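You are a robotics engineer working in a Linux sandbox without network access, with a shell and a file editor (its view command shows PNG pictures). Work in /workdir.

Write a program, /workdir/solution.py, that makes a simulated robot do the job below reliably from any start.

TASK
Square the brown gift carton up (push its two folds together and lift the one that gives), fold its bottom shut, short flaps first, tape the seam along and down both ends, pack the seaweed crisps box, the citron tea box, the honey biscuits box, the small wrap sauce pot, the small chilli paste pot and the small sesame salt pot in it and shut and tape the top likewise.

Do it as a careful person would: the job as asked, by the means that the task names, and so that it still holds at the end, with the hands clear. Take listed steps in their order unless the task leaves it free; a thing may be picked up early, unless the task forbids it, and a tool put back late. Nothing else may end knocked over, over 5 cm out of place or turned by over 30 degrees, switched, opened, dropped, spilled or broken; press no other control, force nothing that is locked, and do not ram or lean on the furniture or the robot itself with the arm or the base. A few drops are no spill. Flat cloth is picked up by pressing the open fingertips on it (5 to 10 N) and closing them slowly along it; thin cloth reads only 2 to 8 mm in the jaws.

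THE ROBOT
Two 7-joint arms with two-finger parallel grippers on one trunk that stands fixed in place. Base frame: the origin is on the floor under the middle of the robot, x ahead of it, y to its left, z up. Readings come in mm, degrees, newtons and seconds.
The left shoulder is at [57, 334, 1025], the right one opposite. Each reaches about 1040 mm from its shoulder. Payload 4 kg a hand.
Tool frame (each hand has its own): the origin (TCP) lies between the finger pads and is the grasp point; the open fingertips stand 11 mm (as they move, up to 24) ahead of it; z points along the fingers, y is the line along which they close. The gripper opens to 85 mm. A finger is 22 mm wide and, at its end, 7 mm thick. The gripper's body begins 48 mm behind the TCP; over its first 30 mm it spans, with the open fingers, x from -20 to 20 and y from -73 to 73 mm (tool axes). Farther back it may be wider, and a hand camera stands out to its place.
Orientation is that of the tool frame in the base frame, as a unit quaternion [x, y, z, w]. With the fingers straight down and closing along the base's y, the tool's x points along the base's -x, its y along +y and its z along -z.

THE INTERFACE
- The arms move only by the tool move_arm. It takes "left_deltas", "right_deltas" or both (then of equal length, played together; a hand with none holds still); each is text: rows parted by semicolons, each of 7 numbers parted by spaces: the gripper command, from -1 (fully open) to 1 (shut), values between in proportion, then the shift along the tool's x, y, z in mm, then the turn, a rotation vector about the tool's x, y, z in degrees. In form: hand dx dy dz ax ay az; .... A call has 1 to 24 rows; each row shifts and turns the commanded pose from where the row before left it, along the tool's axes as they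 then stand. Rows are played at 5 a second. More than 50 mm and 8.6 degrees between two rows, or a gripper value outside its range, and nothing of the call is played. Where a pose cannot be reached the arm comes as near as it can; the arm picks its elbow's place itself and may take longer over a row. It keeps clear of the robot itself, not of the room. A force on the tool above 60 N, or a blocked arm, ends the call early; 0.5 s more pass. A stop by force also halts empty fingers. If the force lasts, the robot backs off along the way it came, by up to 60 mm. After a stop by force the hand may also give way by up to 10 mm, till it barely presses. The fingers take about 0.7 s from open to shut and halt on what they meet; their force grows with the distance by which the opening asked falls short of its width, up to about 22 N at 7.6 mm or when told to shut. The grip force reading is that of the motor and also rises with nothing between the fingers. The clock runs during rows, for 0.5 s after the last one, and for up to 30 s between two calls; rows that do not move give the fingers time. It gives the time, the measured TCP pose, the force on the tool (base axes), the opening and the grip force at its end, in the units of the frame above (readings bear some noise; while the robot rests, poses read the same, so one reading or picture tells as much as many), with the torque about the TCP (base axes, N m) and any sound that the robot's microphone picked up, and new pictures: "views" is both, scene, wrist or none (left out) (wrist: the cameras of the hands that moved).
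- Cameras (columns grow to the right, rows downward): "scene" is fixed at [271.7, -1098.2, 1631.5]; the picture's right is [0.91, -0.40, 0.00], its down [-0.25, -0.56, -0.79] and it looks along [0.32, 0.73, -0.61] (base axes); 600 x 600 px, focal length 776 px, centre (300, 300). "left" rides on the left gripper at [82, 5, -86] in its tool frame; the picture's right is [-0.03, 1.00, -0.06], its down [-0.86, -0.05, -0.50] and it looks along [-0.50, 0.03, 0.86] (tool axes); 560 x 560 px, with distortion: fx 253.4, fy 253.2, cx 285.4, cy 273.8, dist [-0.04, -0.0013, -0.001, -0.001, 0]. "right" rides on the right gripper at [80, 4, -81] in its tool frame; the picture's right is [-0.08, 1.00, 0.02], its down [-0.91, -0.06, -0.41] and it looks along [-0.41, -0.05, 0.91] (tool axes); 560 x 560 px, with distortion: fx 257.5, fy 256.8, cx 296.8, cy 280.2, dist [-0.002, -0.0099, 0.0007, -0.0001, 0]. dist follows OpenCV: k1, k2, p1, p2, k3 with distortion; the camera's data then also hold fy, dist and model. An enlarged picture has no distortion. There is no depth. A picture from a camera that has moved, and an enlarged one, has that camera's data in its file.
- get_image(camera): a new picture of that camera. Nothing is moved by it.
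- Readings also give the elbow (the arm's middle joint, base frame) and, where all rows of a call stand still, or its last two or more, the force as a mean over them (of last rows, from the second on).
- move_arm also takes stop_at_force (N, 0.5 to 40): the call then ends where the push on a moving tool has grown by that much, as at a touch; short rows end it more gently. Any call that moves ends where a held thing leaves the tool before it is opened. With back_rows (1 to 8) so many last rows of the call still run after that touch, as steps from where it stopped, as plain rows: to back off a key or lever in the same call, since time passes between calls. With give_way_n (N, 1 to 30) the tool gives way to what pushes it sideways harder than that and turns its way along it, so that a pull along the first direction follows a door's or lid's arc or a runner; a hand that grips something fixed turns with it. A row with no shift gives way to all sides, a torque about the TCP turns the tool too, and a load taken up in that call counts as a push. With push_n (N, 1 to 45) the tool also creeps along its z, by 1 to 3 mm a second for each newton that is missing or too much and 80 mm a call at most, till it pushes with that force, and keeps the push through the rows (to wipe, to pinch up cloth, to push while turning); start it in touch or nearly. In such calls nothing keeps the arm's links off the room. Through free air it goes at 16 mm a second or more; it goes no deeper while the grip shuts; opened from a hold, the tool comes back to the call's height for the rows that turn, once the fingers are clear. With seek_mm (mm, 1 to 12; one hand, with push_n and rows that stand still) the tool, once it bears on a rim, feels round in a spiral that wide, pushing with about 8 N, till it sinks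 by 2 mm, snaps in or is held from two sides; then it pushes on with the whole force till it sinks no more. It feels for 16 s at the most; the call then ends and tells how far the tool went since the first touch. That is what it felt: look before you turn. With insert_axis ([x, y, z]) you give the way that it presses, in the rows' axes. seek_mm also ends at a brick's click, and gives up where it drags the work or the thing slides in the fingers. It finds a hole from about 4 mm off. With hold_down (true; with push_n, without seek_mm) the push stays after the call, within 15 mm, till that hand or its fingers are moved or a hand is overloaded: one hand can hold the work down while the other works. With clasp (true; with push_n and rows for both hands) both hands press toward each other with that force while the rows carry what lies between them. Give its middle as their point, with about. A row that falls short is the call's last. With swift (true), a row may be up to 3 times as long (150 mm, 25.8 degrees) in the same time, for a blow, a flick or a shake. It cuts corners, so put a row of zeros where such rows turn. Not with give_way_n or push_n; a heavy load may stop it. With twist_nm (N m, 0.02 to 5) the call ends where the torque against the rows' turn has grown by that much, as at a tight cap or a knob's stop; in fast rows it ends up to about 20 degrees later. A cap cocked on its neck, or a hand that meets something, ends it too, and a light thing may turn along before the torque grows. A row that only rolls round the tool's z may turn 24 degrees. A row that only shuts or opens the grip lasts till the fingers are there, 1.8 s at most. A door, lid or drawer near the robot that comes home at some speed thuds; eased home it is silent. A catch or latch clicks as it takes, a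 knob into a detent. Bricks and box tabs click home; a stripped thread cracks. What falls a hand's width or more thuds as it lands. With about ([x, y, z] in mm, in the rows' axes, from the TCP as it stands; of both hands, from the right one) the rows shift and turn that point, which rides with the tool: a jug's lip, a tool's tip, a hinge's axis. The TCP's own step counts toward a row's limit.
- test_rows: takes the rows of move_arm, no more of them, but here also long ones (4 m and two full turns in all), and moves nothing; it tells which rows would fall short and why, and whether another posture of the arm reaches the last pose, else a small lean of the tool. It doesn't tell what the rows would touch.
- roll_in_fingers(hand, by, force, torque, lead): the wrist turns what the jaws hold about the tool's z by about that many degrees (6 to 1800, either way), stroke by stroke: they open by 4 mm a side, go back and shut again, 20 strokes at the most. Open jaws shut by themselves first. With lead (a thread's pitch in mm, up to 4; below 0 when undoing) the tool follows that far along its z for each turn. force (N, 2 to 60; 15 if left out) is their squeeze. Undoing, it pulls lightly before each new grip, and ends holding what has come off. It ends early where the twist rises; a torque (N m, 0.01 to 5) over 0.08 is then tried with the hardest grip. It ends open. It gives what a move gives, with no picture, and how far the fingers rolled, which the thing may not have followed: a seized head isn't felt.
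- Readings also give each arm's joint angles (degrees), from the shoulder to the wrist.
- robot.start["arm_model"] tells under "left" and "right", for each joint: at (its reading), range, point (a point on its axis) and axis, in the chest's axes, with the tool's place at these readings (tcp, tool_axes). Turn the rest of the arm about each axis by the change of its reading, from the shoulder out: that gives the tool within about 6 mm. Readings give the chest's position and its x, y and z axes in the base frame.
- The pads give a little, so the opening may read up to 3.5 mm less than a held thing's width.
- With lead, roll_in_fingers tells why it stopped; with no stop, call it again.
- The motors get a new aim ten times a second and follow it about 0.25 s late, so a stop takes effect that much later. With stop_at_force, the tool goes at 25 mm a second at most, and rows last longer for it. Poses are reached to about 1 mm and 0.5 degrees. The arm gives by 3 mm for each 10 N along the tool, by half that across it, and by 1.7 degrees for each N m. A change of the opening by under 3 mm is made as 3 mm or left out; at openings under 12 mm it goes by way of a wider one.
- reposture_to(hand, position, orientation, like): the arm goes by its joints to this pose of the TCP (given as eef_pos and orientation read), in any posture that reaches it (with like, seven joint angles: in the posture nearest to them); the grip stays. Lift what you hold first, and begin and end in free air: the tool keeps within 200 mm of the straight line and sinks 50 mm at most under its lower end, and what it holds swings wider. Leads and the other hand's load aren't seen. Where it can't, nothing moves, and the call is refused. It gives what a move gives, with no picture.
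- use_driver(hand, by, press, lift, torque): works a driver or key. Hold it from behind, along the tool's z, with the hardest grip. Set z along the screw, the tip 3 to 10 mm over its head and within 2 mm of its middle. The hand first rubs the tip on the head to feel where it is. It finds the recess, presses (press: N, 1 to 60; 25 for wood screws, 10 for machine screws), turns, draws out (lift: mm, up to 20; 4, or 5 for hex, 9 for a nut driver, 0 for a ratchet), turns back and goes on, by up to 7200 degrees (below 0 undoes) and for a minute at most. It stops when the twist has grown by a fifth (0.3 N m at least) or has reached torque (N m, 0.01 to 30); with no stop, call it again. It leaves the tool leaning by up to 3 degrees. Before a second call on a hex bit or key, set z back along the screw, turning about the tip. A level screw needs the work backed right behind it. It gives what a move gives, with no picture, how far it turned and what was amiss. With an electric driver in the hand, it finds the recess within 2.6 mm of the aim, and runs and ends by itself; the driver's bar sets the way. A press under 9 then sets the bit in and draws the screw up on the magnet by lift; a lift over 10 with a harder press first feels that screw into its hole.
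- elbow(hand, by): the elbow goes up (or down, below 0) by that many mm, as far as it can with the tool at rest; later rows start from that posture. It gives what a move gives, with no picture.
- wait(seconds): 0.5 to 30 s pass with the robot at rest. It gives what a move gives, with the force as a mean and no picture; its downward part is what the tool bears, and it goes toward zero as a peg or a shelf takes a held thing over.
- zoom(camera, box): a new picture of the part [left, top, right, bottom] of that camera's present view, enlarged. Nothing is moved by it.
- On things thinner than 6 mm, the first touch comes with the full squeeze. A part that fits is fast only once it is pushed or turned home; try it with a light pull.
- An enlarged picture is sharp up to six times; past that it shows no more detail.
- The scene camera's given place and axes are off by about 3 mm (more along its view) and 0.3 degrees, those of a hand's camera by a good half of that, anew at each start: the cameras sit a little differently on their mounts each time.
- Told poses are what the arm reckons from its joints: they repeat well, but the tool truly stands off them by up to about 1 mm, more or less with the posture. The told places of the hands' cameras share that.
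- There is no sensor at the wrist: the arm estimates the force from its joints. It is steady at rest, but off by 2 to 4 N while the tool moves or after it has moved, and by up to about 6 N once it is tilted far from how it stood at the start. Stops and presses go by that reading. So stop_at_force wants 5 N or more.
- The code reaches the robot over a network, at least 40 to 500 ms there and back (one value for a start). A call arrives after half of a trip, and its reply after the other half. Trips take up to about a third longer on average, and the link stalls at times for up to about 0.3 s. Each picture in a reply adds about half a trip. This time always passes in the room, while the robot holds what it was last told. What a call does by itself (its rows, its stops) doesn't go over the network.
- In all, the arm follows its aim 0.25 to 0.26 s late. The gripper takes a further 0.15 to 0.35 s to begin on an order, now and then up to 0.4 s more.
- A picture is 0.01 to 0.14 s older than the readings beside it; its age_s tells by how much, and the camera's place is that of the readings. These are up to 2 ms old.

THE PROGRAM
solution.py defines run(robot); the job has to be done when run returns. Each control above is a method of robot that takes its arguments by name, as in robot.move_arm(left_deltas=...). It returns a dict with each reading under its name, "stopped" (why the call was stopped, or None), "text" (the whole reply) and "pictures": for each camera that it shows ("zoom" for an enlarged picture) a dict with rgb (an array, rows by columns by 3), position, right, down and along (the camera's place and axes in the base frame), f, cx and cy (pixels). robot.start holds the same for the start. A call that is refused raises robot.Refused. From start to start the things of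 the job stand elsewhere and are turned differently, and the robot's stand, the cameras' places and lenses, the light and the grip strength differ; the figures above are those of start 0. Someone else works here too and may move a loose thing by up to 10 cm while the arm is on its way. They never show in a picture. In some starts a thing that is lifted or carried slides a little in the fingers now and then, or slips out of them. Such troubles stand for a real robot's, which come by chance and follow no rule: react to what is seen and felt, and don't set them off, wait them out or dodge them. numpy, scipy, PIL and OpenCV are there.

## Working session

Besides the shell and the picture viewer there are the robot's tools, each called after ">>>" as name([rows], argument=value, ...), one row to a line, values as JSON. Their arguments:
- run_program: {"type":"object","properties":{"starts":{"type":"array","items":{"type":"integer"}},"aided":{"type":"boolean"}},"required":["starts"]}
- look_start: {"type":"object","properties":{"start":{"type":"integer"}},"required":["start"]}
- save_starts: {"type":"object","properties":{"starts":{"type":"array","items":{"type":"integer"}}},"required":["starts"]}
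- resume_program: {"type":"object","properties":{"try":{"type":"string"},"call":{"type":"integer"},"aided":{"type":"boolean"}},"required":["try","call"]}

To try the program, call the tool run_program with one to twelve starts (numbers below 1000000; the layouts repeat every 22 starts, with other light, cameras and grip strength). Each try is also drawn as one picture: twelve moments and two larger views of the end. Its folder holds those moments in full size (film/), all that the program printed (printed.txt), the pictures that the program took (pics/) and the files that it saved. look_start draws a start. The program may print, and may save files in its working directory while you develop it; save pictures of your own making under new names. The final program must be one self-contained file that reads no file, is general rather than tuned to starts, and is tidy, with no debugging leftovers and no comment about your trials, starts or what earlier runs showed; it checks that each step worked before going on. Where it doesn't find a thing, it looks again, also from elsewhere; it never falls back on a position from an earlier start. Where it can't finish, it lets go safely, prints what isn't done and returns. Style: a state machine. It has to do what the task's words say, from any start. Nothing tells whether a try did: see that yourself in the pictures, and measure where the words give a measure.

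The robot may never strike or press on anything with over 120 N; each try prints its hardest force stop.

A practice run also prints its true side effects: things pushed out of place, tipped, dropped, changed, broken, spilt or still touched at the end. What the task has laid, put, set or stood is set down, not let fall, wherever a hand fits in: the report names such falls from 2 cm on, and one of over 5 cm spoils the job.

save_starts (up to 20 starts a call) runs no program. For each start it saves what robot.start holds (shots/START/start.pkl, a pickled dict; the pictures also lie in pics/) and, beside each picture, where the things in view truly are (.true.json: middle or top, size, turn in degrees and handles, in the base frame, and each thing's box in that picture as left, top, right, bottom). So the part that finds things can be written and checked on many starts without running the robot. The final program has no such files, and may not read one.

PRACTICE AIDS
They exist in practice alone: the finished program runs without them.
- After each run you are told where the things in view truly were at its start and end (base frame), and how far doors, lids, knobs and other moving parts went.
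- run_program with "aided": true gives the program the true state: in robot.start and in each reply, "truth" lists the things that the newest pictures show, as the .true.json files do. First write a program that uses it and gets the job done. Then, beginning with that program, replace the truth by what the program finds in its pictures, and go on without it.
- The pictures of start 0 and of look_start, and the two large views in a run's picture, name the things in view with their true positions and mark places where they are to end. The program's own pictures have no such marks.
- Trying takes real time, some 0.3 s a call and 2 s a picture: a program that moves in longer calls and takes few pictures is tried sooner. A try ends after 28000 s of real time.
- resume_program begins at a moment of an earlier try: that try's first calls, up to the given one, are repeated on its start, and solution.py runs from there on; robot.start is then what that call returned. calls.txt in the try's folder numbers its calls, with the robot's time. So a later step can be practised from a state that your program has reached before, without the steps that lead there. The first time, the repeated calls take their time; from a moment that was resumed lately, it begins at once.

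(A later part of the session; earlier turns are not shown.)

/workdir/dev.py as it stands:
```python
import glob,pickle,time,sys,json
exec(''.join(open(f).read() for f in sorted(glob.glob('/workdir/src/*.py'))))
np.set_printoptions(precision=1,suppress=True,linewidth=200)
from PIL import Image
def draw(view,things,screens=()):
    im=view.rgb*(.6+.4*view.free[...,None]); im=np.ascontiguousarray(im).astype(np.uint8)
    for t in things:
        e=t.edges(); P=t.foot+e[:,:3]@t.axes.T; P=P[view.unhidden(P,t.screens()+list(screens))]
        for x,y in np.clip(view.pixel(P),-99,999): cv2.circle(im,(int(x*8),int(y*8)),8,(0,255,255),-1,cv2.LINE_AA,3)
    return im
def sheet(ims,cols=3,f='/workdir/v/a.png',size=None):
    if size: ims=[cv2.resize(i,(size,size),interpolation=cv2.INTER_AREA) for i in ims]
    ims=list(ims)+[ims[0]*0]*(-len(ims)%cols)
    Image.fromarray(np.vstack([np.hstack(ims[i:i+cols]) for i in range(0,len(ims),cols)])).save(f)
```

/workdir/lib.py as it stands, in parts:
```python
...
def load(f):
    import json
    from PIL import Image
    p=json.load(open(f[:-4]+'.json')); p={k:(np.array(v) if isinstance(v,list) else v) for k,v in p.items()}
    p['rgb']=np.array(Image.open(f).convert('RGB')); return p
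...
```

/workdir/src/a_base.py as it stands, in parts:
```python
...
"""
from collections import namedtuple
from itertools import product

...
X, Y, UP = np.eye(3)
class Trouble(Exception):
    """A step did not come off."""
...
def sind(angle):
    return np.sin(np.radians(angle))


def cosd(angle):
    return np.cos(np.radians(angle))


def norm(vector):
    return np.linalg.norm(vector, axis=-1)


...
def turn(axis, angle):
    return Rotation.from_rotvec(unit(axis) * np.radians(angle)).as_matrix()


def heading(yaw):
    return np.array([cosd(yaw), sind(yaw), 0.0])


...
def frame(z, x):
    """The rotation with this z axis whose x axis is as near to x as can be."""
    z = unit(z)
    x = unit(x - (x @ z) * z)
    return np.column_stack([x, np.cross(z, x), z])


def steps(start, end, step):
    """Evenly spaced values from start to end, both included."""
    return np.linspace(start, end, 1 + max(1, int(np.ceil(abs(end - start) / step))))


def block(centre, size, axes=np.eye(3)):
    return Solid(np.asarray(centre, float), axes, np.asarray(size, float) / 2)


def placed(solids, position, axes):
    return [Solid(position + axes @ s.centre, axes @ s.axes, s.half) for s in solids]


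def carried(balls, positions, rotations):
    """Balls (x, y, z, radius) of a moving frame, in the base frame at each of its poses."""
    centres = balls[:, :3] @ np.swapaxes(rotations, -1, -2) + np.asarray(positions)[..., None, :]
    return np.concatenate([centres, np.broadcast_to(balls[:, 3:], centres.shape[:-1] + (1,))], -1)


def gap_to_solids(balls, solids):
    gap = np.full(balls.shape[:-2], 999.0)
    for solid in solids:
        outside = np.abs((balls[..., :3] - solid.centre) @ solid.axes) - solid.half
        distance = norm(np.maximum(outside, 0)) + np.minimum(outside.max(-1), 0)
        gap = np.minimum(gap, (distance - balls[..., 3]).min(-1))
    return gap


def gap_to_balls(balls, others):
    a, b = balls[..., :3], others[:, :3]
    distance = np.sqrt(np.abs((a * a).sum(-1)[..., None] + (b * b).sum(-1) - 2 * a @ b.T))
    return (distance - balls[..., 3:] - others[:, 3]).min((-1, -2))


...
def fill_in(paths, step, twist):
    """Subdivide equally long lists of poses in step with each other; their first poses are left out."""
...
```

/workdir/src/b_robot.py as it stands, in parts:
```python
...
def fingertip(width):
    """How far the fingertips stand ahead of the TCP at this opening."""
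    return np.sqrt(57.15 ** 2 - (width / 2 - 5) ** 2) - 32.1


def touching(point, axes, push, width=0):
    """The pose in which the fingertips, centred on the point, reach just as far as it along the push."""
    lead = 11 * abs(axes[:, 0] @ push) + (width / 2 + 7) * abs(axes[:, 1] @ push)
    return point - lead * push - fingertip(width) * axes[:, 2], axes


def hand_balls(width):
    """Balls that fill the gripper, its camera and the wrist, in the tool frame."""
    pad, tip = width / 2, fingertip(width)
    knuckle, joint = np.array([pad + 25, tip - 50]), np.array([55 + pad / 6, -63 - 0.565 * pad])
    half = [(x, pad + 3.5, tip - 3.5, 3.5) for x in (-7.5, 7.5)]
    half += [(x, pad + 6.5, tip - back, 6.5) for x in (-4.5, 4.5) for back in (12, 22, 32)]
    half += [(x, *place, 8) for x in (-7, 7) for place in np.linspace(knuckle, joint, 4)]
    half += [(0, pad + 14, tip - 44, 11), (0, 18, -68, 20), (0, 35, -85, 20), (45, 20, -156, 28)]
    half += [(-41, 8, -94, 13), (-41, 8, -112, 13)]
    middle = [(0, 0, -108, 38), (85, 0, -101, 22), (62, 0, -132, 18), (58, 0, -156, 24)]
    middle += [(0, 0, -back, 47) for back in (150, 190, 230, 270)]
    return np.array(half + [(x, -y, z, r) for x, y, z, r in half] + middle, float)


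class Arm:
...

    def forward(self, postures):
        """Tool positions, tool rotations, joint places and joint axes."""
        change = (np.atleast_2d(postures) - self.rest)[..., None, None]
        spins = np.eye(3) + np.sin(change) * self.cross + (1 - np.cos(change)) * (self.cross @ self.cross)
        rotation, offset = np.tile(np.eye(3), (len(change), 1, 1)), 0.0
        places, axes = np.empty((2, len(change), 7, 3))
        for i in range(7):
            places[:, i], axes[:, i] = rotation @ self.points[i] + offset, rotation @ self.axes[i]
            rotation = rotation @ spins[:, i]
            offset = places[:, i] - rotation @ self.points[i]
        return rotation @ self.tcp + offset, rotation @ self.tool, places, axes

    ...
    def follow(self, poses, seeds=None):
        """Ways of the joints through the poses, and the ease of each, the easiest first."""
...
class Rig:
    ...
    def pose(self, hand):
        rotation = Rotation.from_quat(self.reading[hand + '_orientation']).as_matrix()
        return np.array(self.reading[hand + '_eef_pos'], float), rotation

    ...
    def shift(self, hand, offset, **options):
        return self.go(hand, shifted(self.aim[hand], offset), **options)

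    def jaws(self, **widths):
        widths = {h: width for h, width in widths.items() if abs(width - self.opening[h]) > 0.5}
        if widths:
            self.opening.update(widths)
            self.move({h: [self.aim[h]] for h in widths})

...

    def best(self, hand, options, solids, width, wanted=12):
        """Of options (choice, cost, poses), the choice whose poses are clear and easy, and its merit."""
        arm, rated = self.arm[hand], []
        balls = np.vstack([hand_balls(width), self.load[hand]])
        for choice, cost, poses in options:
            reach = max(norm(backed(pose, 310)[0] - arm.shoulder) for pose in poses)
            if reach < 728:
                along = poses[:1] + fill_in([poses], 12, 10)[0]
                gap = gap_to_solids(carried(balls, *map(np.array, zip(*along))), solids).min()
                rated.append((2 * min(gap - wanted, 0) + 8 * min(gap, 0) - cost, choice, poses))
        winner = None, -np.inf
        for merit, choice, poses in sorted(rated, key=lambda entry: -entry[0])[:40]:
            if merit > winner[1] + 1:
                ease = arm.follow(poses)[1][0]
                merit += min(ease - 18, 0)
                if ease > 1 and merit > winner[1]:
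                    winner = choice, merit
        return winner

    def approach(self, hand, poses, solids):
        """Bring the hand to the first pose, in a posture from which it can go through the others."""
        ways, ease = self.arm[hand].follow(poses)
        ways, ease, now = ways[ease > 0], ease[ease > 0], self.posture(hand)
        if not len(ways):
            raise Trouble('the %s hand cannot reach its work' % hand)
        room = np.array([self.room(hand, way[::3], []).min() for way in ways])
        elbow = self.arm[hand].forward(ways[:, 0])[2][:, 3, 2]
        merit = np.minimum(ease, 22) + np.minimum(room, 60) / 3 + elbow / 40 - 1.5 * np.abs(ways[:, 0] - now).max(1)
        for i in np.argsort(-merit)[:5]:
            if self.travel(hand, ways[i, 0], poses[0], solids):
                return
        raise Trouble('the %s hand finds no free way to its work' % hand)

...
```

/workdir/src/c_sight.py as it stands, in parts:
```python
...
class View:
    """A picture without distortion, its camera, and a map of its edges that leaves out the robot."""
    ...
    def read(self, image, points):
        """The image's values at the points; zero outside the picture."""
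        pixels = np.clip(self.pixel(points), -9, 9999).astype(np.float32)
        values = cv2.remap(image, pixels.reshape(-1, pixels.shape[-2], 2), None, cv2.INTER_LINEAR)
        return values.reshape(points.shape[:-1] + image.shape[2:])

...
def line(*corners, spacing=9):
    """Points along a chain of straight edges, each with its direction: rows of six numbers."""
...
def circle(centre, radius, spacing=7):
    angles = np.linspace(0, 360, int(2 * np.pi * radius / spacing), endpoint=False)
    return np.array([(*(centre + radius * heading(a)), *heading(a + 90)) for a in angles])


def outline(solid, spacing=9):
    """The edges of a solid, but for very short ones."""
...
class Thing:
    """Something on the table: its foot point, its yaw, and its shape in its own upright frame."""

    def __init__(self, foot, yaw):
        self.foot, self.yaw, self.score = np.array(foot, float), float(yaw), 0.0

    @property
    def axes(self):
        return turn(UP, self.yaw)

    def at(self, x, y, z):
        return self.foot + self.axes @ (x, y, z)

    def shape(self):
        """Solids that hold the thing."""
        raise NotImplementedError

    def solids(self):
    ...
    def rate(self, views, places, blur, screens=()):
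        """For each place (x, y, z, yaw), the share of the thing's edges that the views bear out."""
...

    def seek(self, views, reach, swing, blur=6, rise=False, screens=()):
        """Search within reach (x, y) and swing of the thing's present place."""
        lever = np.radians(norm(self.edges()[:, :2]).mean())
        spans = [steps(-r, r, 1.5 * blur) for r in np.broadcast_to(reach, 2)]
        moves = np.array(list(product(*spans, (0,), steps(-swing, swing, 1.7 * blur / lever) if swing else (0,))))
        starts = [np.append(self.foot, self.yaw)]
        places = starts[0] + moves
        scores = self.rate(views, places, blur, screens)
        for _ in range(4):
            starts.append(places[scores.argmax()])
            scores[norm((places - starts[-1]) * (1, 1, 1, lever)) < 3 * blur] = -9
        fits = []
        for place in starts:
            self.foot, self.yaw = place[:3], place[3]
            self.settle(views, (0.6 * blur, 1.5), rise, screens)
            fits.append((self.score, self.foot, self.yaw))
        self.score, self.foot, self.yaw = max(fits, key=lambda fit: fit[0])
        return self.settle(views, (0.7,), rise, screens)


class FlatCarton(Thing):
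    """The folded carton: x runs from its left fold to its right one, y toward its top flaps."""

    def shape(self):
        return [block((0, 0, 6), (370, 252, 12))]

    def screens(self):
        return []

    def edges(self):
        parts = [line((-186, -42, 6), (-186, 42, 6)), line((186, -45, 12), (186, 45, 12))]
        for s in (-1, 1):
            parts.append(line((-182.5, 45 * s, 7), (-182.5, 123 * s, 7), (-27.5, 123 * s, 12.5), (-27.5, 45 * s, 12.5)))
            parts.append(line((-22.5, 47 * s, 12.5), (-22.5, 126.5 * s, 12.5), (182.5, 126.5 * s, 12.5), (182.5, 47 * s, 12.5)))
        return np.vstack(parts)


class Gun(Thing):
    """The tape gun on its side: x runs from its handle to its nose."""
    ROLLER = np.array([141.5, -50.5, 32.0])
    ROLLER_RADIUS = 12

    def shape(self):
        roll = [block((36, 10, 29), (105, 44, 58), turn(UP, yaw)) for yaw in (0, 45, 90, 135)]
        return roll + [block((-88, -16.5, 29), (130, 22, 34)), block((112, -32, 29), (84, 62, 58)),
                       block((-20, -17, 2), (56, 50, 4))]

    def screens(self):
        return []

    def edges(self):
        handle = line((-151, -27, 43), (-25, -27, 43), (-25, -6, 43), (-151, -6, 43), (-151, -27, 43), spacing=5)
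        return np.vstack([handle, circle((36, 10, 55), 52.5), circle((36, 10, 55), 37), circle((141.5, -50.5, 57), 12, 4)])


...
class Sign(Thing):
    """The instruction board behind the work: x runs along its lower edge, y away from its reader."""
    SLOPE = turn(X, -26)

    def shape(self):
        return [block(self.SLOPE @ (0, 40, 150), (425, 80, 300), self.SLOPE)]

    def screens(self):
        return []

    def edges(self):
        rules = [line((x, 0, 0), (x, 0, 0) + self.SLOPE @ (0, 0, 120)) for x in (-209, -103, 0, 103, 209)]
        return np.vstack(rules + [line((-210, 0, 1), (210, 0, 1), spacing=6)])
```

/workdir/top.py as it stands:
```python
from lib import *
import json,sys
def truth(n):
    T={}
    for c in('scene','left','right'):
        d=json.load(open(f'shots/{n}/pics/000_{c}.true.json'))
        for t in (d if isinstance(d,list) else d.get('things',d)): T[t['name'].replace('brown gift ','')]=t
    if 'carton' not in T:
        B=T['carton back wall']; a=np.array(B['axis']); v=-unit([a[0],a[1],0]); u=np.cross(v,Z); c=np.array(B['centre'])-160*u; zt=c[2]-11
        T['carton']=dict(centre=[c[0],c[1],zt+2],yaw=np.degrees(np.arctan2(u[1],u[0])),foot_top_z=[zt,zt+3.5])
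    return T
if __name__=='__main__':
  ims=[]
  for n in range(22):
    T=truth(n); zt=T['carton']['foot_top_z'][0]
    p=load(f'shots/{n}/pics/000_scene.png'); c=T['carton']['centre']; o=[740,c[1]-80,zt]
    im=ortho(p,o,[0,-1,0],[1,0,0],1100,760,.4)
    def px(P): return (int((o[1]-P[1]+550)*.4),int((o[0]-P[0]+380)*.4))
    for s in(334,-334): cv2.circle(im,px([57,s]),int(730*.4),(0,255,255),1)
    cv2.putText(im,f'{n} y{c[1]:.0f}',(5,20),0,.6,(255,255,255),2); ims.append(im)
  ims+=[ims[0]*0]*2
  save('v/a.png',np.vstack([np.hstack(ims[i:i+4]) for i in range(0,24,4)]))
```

```bash
cd /workdir; python3 - <<'E'
s=open('src/a_base.py').read()
s=s.replace("from collections import namedtuple\n","from collections import Counter, namedtuple\nfrom copy import deepcopy\n")
s=s.replace('''def steps(start''','''def leaning(toward, tilt, roll=0):
    """Fingers down, with the hand leaning one way; without roll its camera is on the other side."""
    return frame(-UP * cosd(tilt) - toward * sind(tilt), UP * sind(tilt) - toward * cosd(tilt)) @ turn(UP, roll)


def steps(start''')
open('src/a_base.py','w').write(s)

s=open('src/b_robot.py').read()
s=s.replace("- 32.1\n","- 32.6\n")
a=s.index("def touching("); b=s.index("def hand_balls(")
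s=s[:a]+'''def touching(point, axes, push, width=0):
    """The pose in which the fingertips, centred on the point, reach just as far as it along the push."""
    lead = 11 * abs(axes[:, 0] @ push) + (width / 2 + 7) * abs(axes[:, 1] @ push)
    return point - lead * push - fingertip(width) * axes[:, 2], axes


'''+s[b:]
a=s.index("    def best("); b=s.index("    def approach(")
s=s[:a]+'''    def best(self, hand, way, ranges, solids, width=0, wanted=12, others=None):
        """The arguments for way() that give the clearest and easiest poses, and their merit (0 at best).

        Each range lists the values of one argument, the preferred ones first.
        """
        arm, rated = self.arm[hand], []
        balls = np.vstack([hand_balls(width), self.load[hand]])
        for ranked in product(*map(enumerate, ranges)):
            ranks, choice = zip(*ranked)
            poses = way(*choice)
            if max(map(arm.stretch, poses)) < 0:
                swept = carried(balls, *map(np.array, zip(*poses[:1] + fill_in([poses], 15, 10)[0])))
                gap = gap_to_solids(swept, solids).min()
                gap = gap if others is None else min(gap, gap_to_balls(swept, others).min() - 10)
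                rated.append((2 * min(gap - wanted, 0) + 8 * min(gap, 0) - 2 * sum(ranks), choice, poses))
        winner = None, -np.inf
        for merit, choice, poses in sorted(rated, key=lambda entry: -entry[0])[:25]:
            if merit > max(winner[1] + 1, -90):
                ways, ease = arm.follow(poses)
                if others is not None and ease[0] > 0:
                    ease = [min(e, gap_to_balls(arm.balls(w[::2], balls[:0]), others).min() - 15) for w, e in zip(ways, ease)]
                merit += min(max(ease) - 18, 0)
                if max(ease) > 1 and merit > winner[1]:
                    winner = choice, merit
        return winner

'''+s[b:]
s=s.replace('''    def forward(self, postures):''','''    def stretch(self, pose):
        """By how much the wrist would lie beyond the arm's reach."""
        return norm(pose[0] - 310 * pose[1][..., 2] - self.shoulder) - 728

    def forward(self, postures):''')
s=s.replace('''    def jaws(self''','''    def touch(self, hand, offset, force=7):
        """Feel along the offset; gives the pose at the touch."""
        if not self.shift(hand, offset, step=2.5, stop_at_force=force):
            raise Trouble('the %s hand felt nothing where it should have' % hand)
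        return self.pose(hand)

    def jaws(self''')
open('src/b_robot.py','w').write(s)

s=open('src/a_base.py').read()
s=s.replace('''    gap = np.full(balls.shape[:-2], 999.0)
    for solid in solids:
''','''    """The least gap, up to 150, for each set of balls."""
    gap, centres = np.full(balls.shape[:-2], 150.0), balls.reshape(-1, 4)[:, :3]
    low, high, reach = centres.min(0), centres.max(0), 150 + balls[..., 3].max()
    for solid in solids:
        if norm(solid.centre - np.clip(solid.centre, low, high)) > reach + norm(solid.half):
            continue
''')
open('src/a_base.py','w').write(s)

s=open('src/c_sight.py').read()
a=s.index("class FlatCarton(")
s=s[:a].rstrip('\n')+'''

    def tune(self, views, name, values, blur=1.2, screens=()):
        """Set one of the thing's own angles to the value that fits best."""
        scores = []
        for self.angle[name] in values:
            scores.append(self.rate(views, np.append(self.foot, self.yaw)[None], blur, screens)[0])
        self.angle[name] = values[int(np.argmax(scores))]
        return self.angle[name]


'''
s=s.replace('''        self.foot, self.yaw, self.score = np.array(foot, float), float(yaw), 0.0
''','''        self.foot, self.yaw, self.angle, self.score = np.array(foot, float), float(yaw), {}, 0.0
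''')
s=s.replace('''its shape in its own upright frame."""

''','''its shape in its own upright frame."""
    NAME, RADIUS, SWING, BLUR, SURE = 'thing', 200, 30, 6, 0.2

''')
s=s.replace('''    def shape(self):
        """Solids that hold the thing."""
        raise NotImplementedError
''','''    def middle(self):
        return np.mean([solid.centre for solid in self.solids()], 0)

    def shape(self):
        """Solids that hold the thing."""
        raise NotImplementedError
''')
s=s.replace("def seek(self, views, reach, swing, blur=6, rise=False, screens=()):","def seek(self, views, reach, swing, rise=False, screens=()):")
s=s.replace("        lever = np.radians(norm(self.edges()[:, :2]).mean())\n","        blur, lever = self.BLUR, np.radians(norm(self.edges()[:, :2]).mean())\n")
s=s.replace("spans = [steps(-r, r, 1.5 * blur) for r in","spans = [np.unique(steps(-r, r, 1.5 * blur)) for r in").replace("steps(-swing, swing, 1.7 * blur / lever) if swing else (0,))","np.unique(steps(-swing, swing, 1.7 * blur / lever)))")
open('src/c_sight.py','w').write(s)
E
cat > src/d_things.py <<'E'
# ---------------------------------------------------------------- the things

CARD, FLAP = 3.5, 81
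SHORT_FLAPS, LONG_FLAPS = ('left', 'right'), ('near', 'far')


class Table(Thing):
    """The table: its foot point lies on the front edge of its top, and x points inward."""
    NAME, BLUR = 'table', 4

    def shape(self):
        return [block((400, 0, -40), (800, 2400, 80))]

    def screens(self):
        return []

    def edges(self):
        return line((0, -400, 0), (0, 550, 0), spacing=6)


class Tray(Thing):
    NAME, RADIUS, BLUR = 'tray', 170, 8

    def shape(self):
        return [block((0, 0, 2), (180, 250, 4))] + [block((87 * s, 0, 6), (6, 250, 12)) for s in (-1, 1)] + \
               [block((0, 122 * s, 6), (180, 6, 12)) for s in (-1, 1)]

    def screens(self):
        return []

    def edges(self):
        return np.vstack([line((90 * s, -110, 12), (90 * s, 110, 12)) for s in (-1, 1)] +
                         [line((-75, 125 * s, 12), (75, 125 * s, 12)) for s in (-1, 1)])


class Sign(Thing):
    """The instruction board behind the work: x runs along its lower edge, y away from its reader."""
    NAME, BLUR, SLOPE = 'instruction board', 8, turn(X, -26)

    def shape(self):
        return [block(self.SLOPE @ (0, 40, 150), (425, 80, 300), self.SLOPE)]

    def screens(self):
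        return []

    def edges(self):
        rules = [line((x, 0, 0), (x, 0, 0) + self.SLOPE @ (0, 0, 120)) for x in (-209, -103, 0, 103, 209)]
        return np.vstack(rules + [line((-210, 0, 1), (210, 0, 1), spacing=6)])


class Gun(Thing):
    """The tape gun on its side: x runs from its handle to its nose."""
    NAME, RADIUS, BLUR = 'tape gun', 170, 7
    ROLLER, ROLLER_RADIUS, GRIP = np.array([141.5, -50.5, 32.0]), 12, np.array([-46, -16.5, 28.0])

    def shape(self):
        roll = [block((36, 10, 29), (105, 44, 58), turn(UP, yaw)) for yaw in (0, 45, 90, 135)]
        return roll + [block((-88, -16.5, 29), (130, 22, 34)), block((112, -32, 29), (84, 62, 58)),
                       block((-20, -17, 2), (56, 50, 4))]

    def middle(self):
        return self.at(0, 0, 40)

    def balls(self):
        rim = [(*((36, 10, z) + 38 * heading(a)), 15) for a in range(0, 360, 30) for z in (15, 43)]
        nose = [(x, y, z, 12) for x, y in (self.ROLLER[:2], (120, -30), (98, -30)) for z in (12, 46)]
        return np.array(rim + nose + [(x, -16.5, 29, 17) for x in (-140, -115, -90, -65)])

    def screens(self):
        return []

    def edges(self):
        handle = line((-151, -27, 43), (-25, -27, 43), (-25, -6, 43), (-151, -6, 43), (-151, -27, 43), spacing=5)
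        return np.vstack([handle, circle((36, 10, 55), 52.5), circle((36, 10, 55), 37), circle((141.5, -50.5, 57), 12, 4)])


class Box(Thing):
    """One of the three boxes. A grip is a width and the yaws toward which the hand may lean with it."""
    NAME, RADIUS, SWING, BLUR, SURE, HEIGHT = 'box', 70, 90, 3, 0.3, 36
    GRIPS = ((46, (0, 180)), (72, (90, 270)))

    def shape(self):
        return [block((0, 0, 18), (72, 46, 36))]

    def balls(self):
        return np.array([(x, y, z, 9) for x in (-29, 0, 29) for y in (-16, 16) for z in (9, 27)], float)

    def edges(self):
        return line(*[(36 * x, 23 * y, 36) for x, y in ((1, 1), (1, -1), (-1, -1), (-1, 1), (1, 1))], spacing=3)


class Pot(Thing):
    """One of the three pots."""
    NAME, RADIUS, SWING, BLUR, SURE, HEIGHT = 'pot', 60, 0, 3, 0.3, 36
    GRIPS = ((54, range(0, 360, 18)),)

    def shape(self):
        return [block((0, 0, 18), (53, 14, 36), turn(UP, yaw)) for yaw in range(0, 180, 45)]

    def balls(self):
        return np.array([(*(18 * heading(a) + z * UP), 9) for a in range(0, 360, 45) for z in (9, 27)])

    def edges(self):
        return circle((0, 0, 36), 27, spacing=3)


class FlatCarton(Thing):
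    """The folded carton: x runs from its left fold to its right one, y toward its top flaps."""
    NAME, RADIUS, BLUR = 'flat carton', 230, 8

    def shape(self):
        return [block((0, 0, 6), (370, 252, 12))]

    def screens(self):
        return []

    def edges(self):
        parts = [line((-185, -42, 6), (-185, 42, 6)), line((185, -45, 12), (185, 45, 12))]
        for s in (-1, 1):
            parts.append(line((-182.5, 45 * s, 7), (-182.5, 123 * s, 7), (-27.5, 123 * s, 12.5), (-27.5, 45 * s, 12.5)))
            parts.append(line((-22.5, 47 * s, 12.5), (-22.5, 126.5 * s, 12.5), (182.5, 126.5 * s, 12.5), (182.5, 47 * s, 12.5)))
        return np.vstack(parts)


class Carton(Thing):
    """The opened carton: x runs from its left wall to its right one.

    It stands with its working end up, or lies with that end toward the robot. Its angles are that of its
    corners and those of the flaps at the working end (0 is open, 90 shut); floored says the other end is shut.
    """
    NAME, RADIUS, SURE = 'carton', 190, 0.15

    def __init__(self, foot, yaw, corner=90, lying=True, floored=False):
        super().__init__(foot, yaw)
        self.lying, self.floored = lying, floored
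        self.angle = dict.fromkeys(SHORT_FLAPS + LONG_FLAPS, 0)
        self.angle['corner'] = corner

    def height(self):
        """Height of the middle of the four walls."""
        if self.lying:
            return 80 * sind(self.angle['corner']) + CARD
        return 47 if self.floored else 126

    def middle(self):
        return self.at(0, 0, self.height())

    def top(self, x=0, y=0, z=0):
        """A point measured from the middle of the standing carton's shut upper end."""
        return self.at(x, y, self.height() + 47 + z)

    def wall(self, side):
        """Middle, outward normal, length and height of a wall, measured from the middle of the four."""
        across, sign = heading(self.angle['corner']), 1 if side in ('right', 'far') else -1
        if side in SHORT_FLAPS:
            normal = sign * np.array([across[1], -across[0], 0])
            return sign * 105 * X + normal * CARD / 2, normal, 160, 83.2
        return sign * (80 * across + Y * CARD / 2), sign * Y, 210, 90.6

    def on_flap(self, side, angle, radius):
        """A point on the middle line of an upper flap's outer face, and the way that folds the flap."""
        middle, normal, _, height = self.wall(side)
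        out, face = UP * cosd(angle) - normal * sind(angle), normal * cosd(angle) + UP * sind(angle)
        return self.middle() + self.axes @ (middle + UP * height / 2 + radius * out + face * CARD / 2), -self.axes @ face

    def panels(self, side):
        """A wall, its flap at the working end and its flap at the other end."""
        middle, normal, length, height = self.wall(side)
        along = np.array([-normal[1], normal[0], 0])
        solids = [block(middle, (CARD, length, height), np.column_stack([normal, along, UP]))]
        for end, angle in ((UP, self.angle[side]), (-UP, 90 * self.floored)):
            out, face = end * cosd(angle) - normal * sind(angle), normal * cosd(angle) + end * sind(angle)
            solids.append(block(middle + end * height / 2 + out * FLAP / 2, (CARD, length - 5, FLAP), np.column_stack([face, along, out])))
        return placed(solids, self.height() * UP, np.column_stack([X, UP, -Y]) if self.lying else np.eye(3))

    def shape(self):
        return [solid for side in SHORT_FLAPS + LONG_FLAPS for solid in self.panels(side)]

    def sides(self, *sides):
        return placed([solid for side in sides for solid in self.panels(side)], self.foot, self.axes)

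    def balls(self):
        points = np.vstack([outline(solid, 38) for solid in self.shape()])[::4, :3]
        return np.column_stack([points, np.full(len(points), CARD)])


E
cat > db.py <<'E'
# layout database for dry runs (truth + sign and table edge from the scene picture)
from dev import *
import top
D={}; ims=[]
for n in range(22):
    T=top.truth(n); S=pickle.load(open(f'shots/{n}/start.pkl','rb')); C=T['carton']; zt=C['foot_top_z'][0]
    V=[View(S['pictures']['scene'],np.zeros((1,4)))]
    ft=lambda k,dz=0:(*T[k]['centre'][:2],zt+dz)
    f=FlatCarton(np.array(ft('carton'))+80*heading(C['yaw']),C['yaw'])
    s=Sign((880,f.foot[1],zt),-90); s.seek(V,(120,200),40)
    t=Table((490,f.foot[1],zt),0); t.seek(V,(90,0),16)
    if 'red tape gun' in T: g=Gun(ft('red tape gun'),T['red tape gun']['yaw'])
    else: g=Gun((700,f.foot[1]-280,zt),0); g.seek(V,150,60)
    if 'goods tray' in T: tr=Tray(ft('goods tray'),T['goods tray']['yaw'])
    else: tr=Tray((680,f.foot[1]+380,zt),0); tr.seek(V,150,90); print('tray sought',tr.score)
    goods=[(Box if k.endswith('box') else Pot)(ft(k,4),v['yaw']) for k,v in T.items() if k[-4:] in(' box',' pot') and not k.startswith('goal')]
    D[n]=dict(table=t,sign=s,gun=g,tray=tr,carton=f,goods=goods)
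    print(n,t.foot,round(t.yaw),round(t.score,2),'in',round((f.foot-t.foot)@t.axes[:,0]),round(s.score,2),len(goods),flush=True)
    ims.append(draw(V[0],[f,g,tr,s,t]+goods))
pickle.dump(D,open('db.pkl','wb')); sheet(ims,6,size=320)
E
time python3 db.py
```

```text
tray sought 0.6186309716839298
0 [ 527.8 -300.2  737. ] -2 0.74 in 176 0.49 6
tray sought 0.5312549744722729
1 [ 433.7 -365.2  734. ] -10 0.67 in 136 0.5 6
2 [ 520.8 -278.9  746. ] -1 0.76 in 145 0.51 6
3 [ 409.7 -440.8  733. ] -14 0.28 in 198 0.47 6
tray sought 0.461687362132224
4 [ 524.7 -249.2  737. ] -8 0.34 in 147 0.5 6
5 [ 532.  -104.4  731. ] 7 0.75 in 154 0.47 6
tray sought 0.6652102554469558
6 [ 446.8 -269.8  745. ] -12 0.72 in 171 0.51 6
tray sought 0.5004003581672061
7 [ 486.2 -455.4  741. ] -9 0.63 in 142 0.4 6
8 [ 529.6 -230.8  735. ] 5 0.75 in 181 0.51 6
tray sought 0.5665645047502011
9 [ 520.2 -254.9  739. ] -7 0.51 in 143 0.55 6
10 [ 502.  -190.1  732. ] -9 0.67 in 140 0.52 6
11 [ 523.4 -358.5  743. ] -7 0.66 in 131 0.57 6
12 [ 510.1 -250.1  737. ] 4 0.72 in 170 0.5 6
13 [522.4 -90.  737. ] 7 0.74 in 137 0.52 6
tray sought 0.4619637516166025
14 [ 492.4 -246.3  731. ] -2 0.76 in 194 0.47 6
15 [ 509.  -124.1  735. ] 0 0.6 in 137 0.43 6
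16 [ 488.8 -301.2  743. ] -9 0.51 in 127 0.46 6
tray sought 0.3470305521118907
17 [ 485.1 -403.8  743. ] -11 0.68 in 156 0.55 6
18 [ 499.4 -123.4  737. ] 0 0.71 in 186 0.54 6
tray sought 0.6348662784849576
19 [ 499.9 -257.1  730. ] -2 0.61 in 142 0.45 6
20 [ 444.6 -381.   732. ] -8 0.58 in 181 0.54 6
tray sought 0.5654461944033342
21 [ 455.5 -346.5  749. ] -12 0.73 in 223 0.58 6
real	0m14.938s
user	0m14.371s
sys	0m1.081s
```

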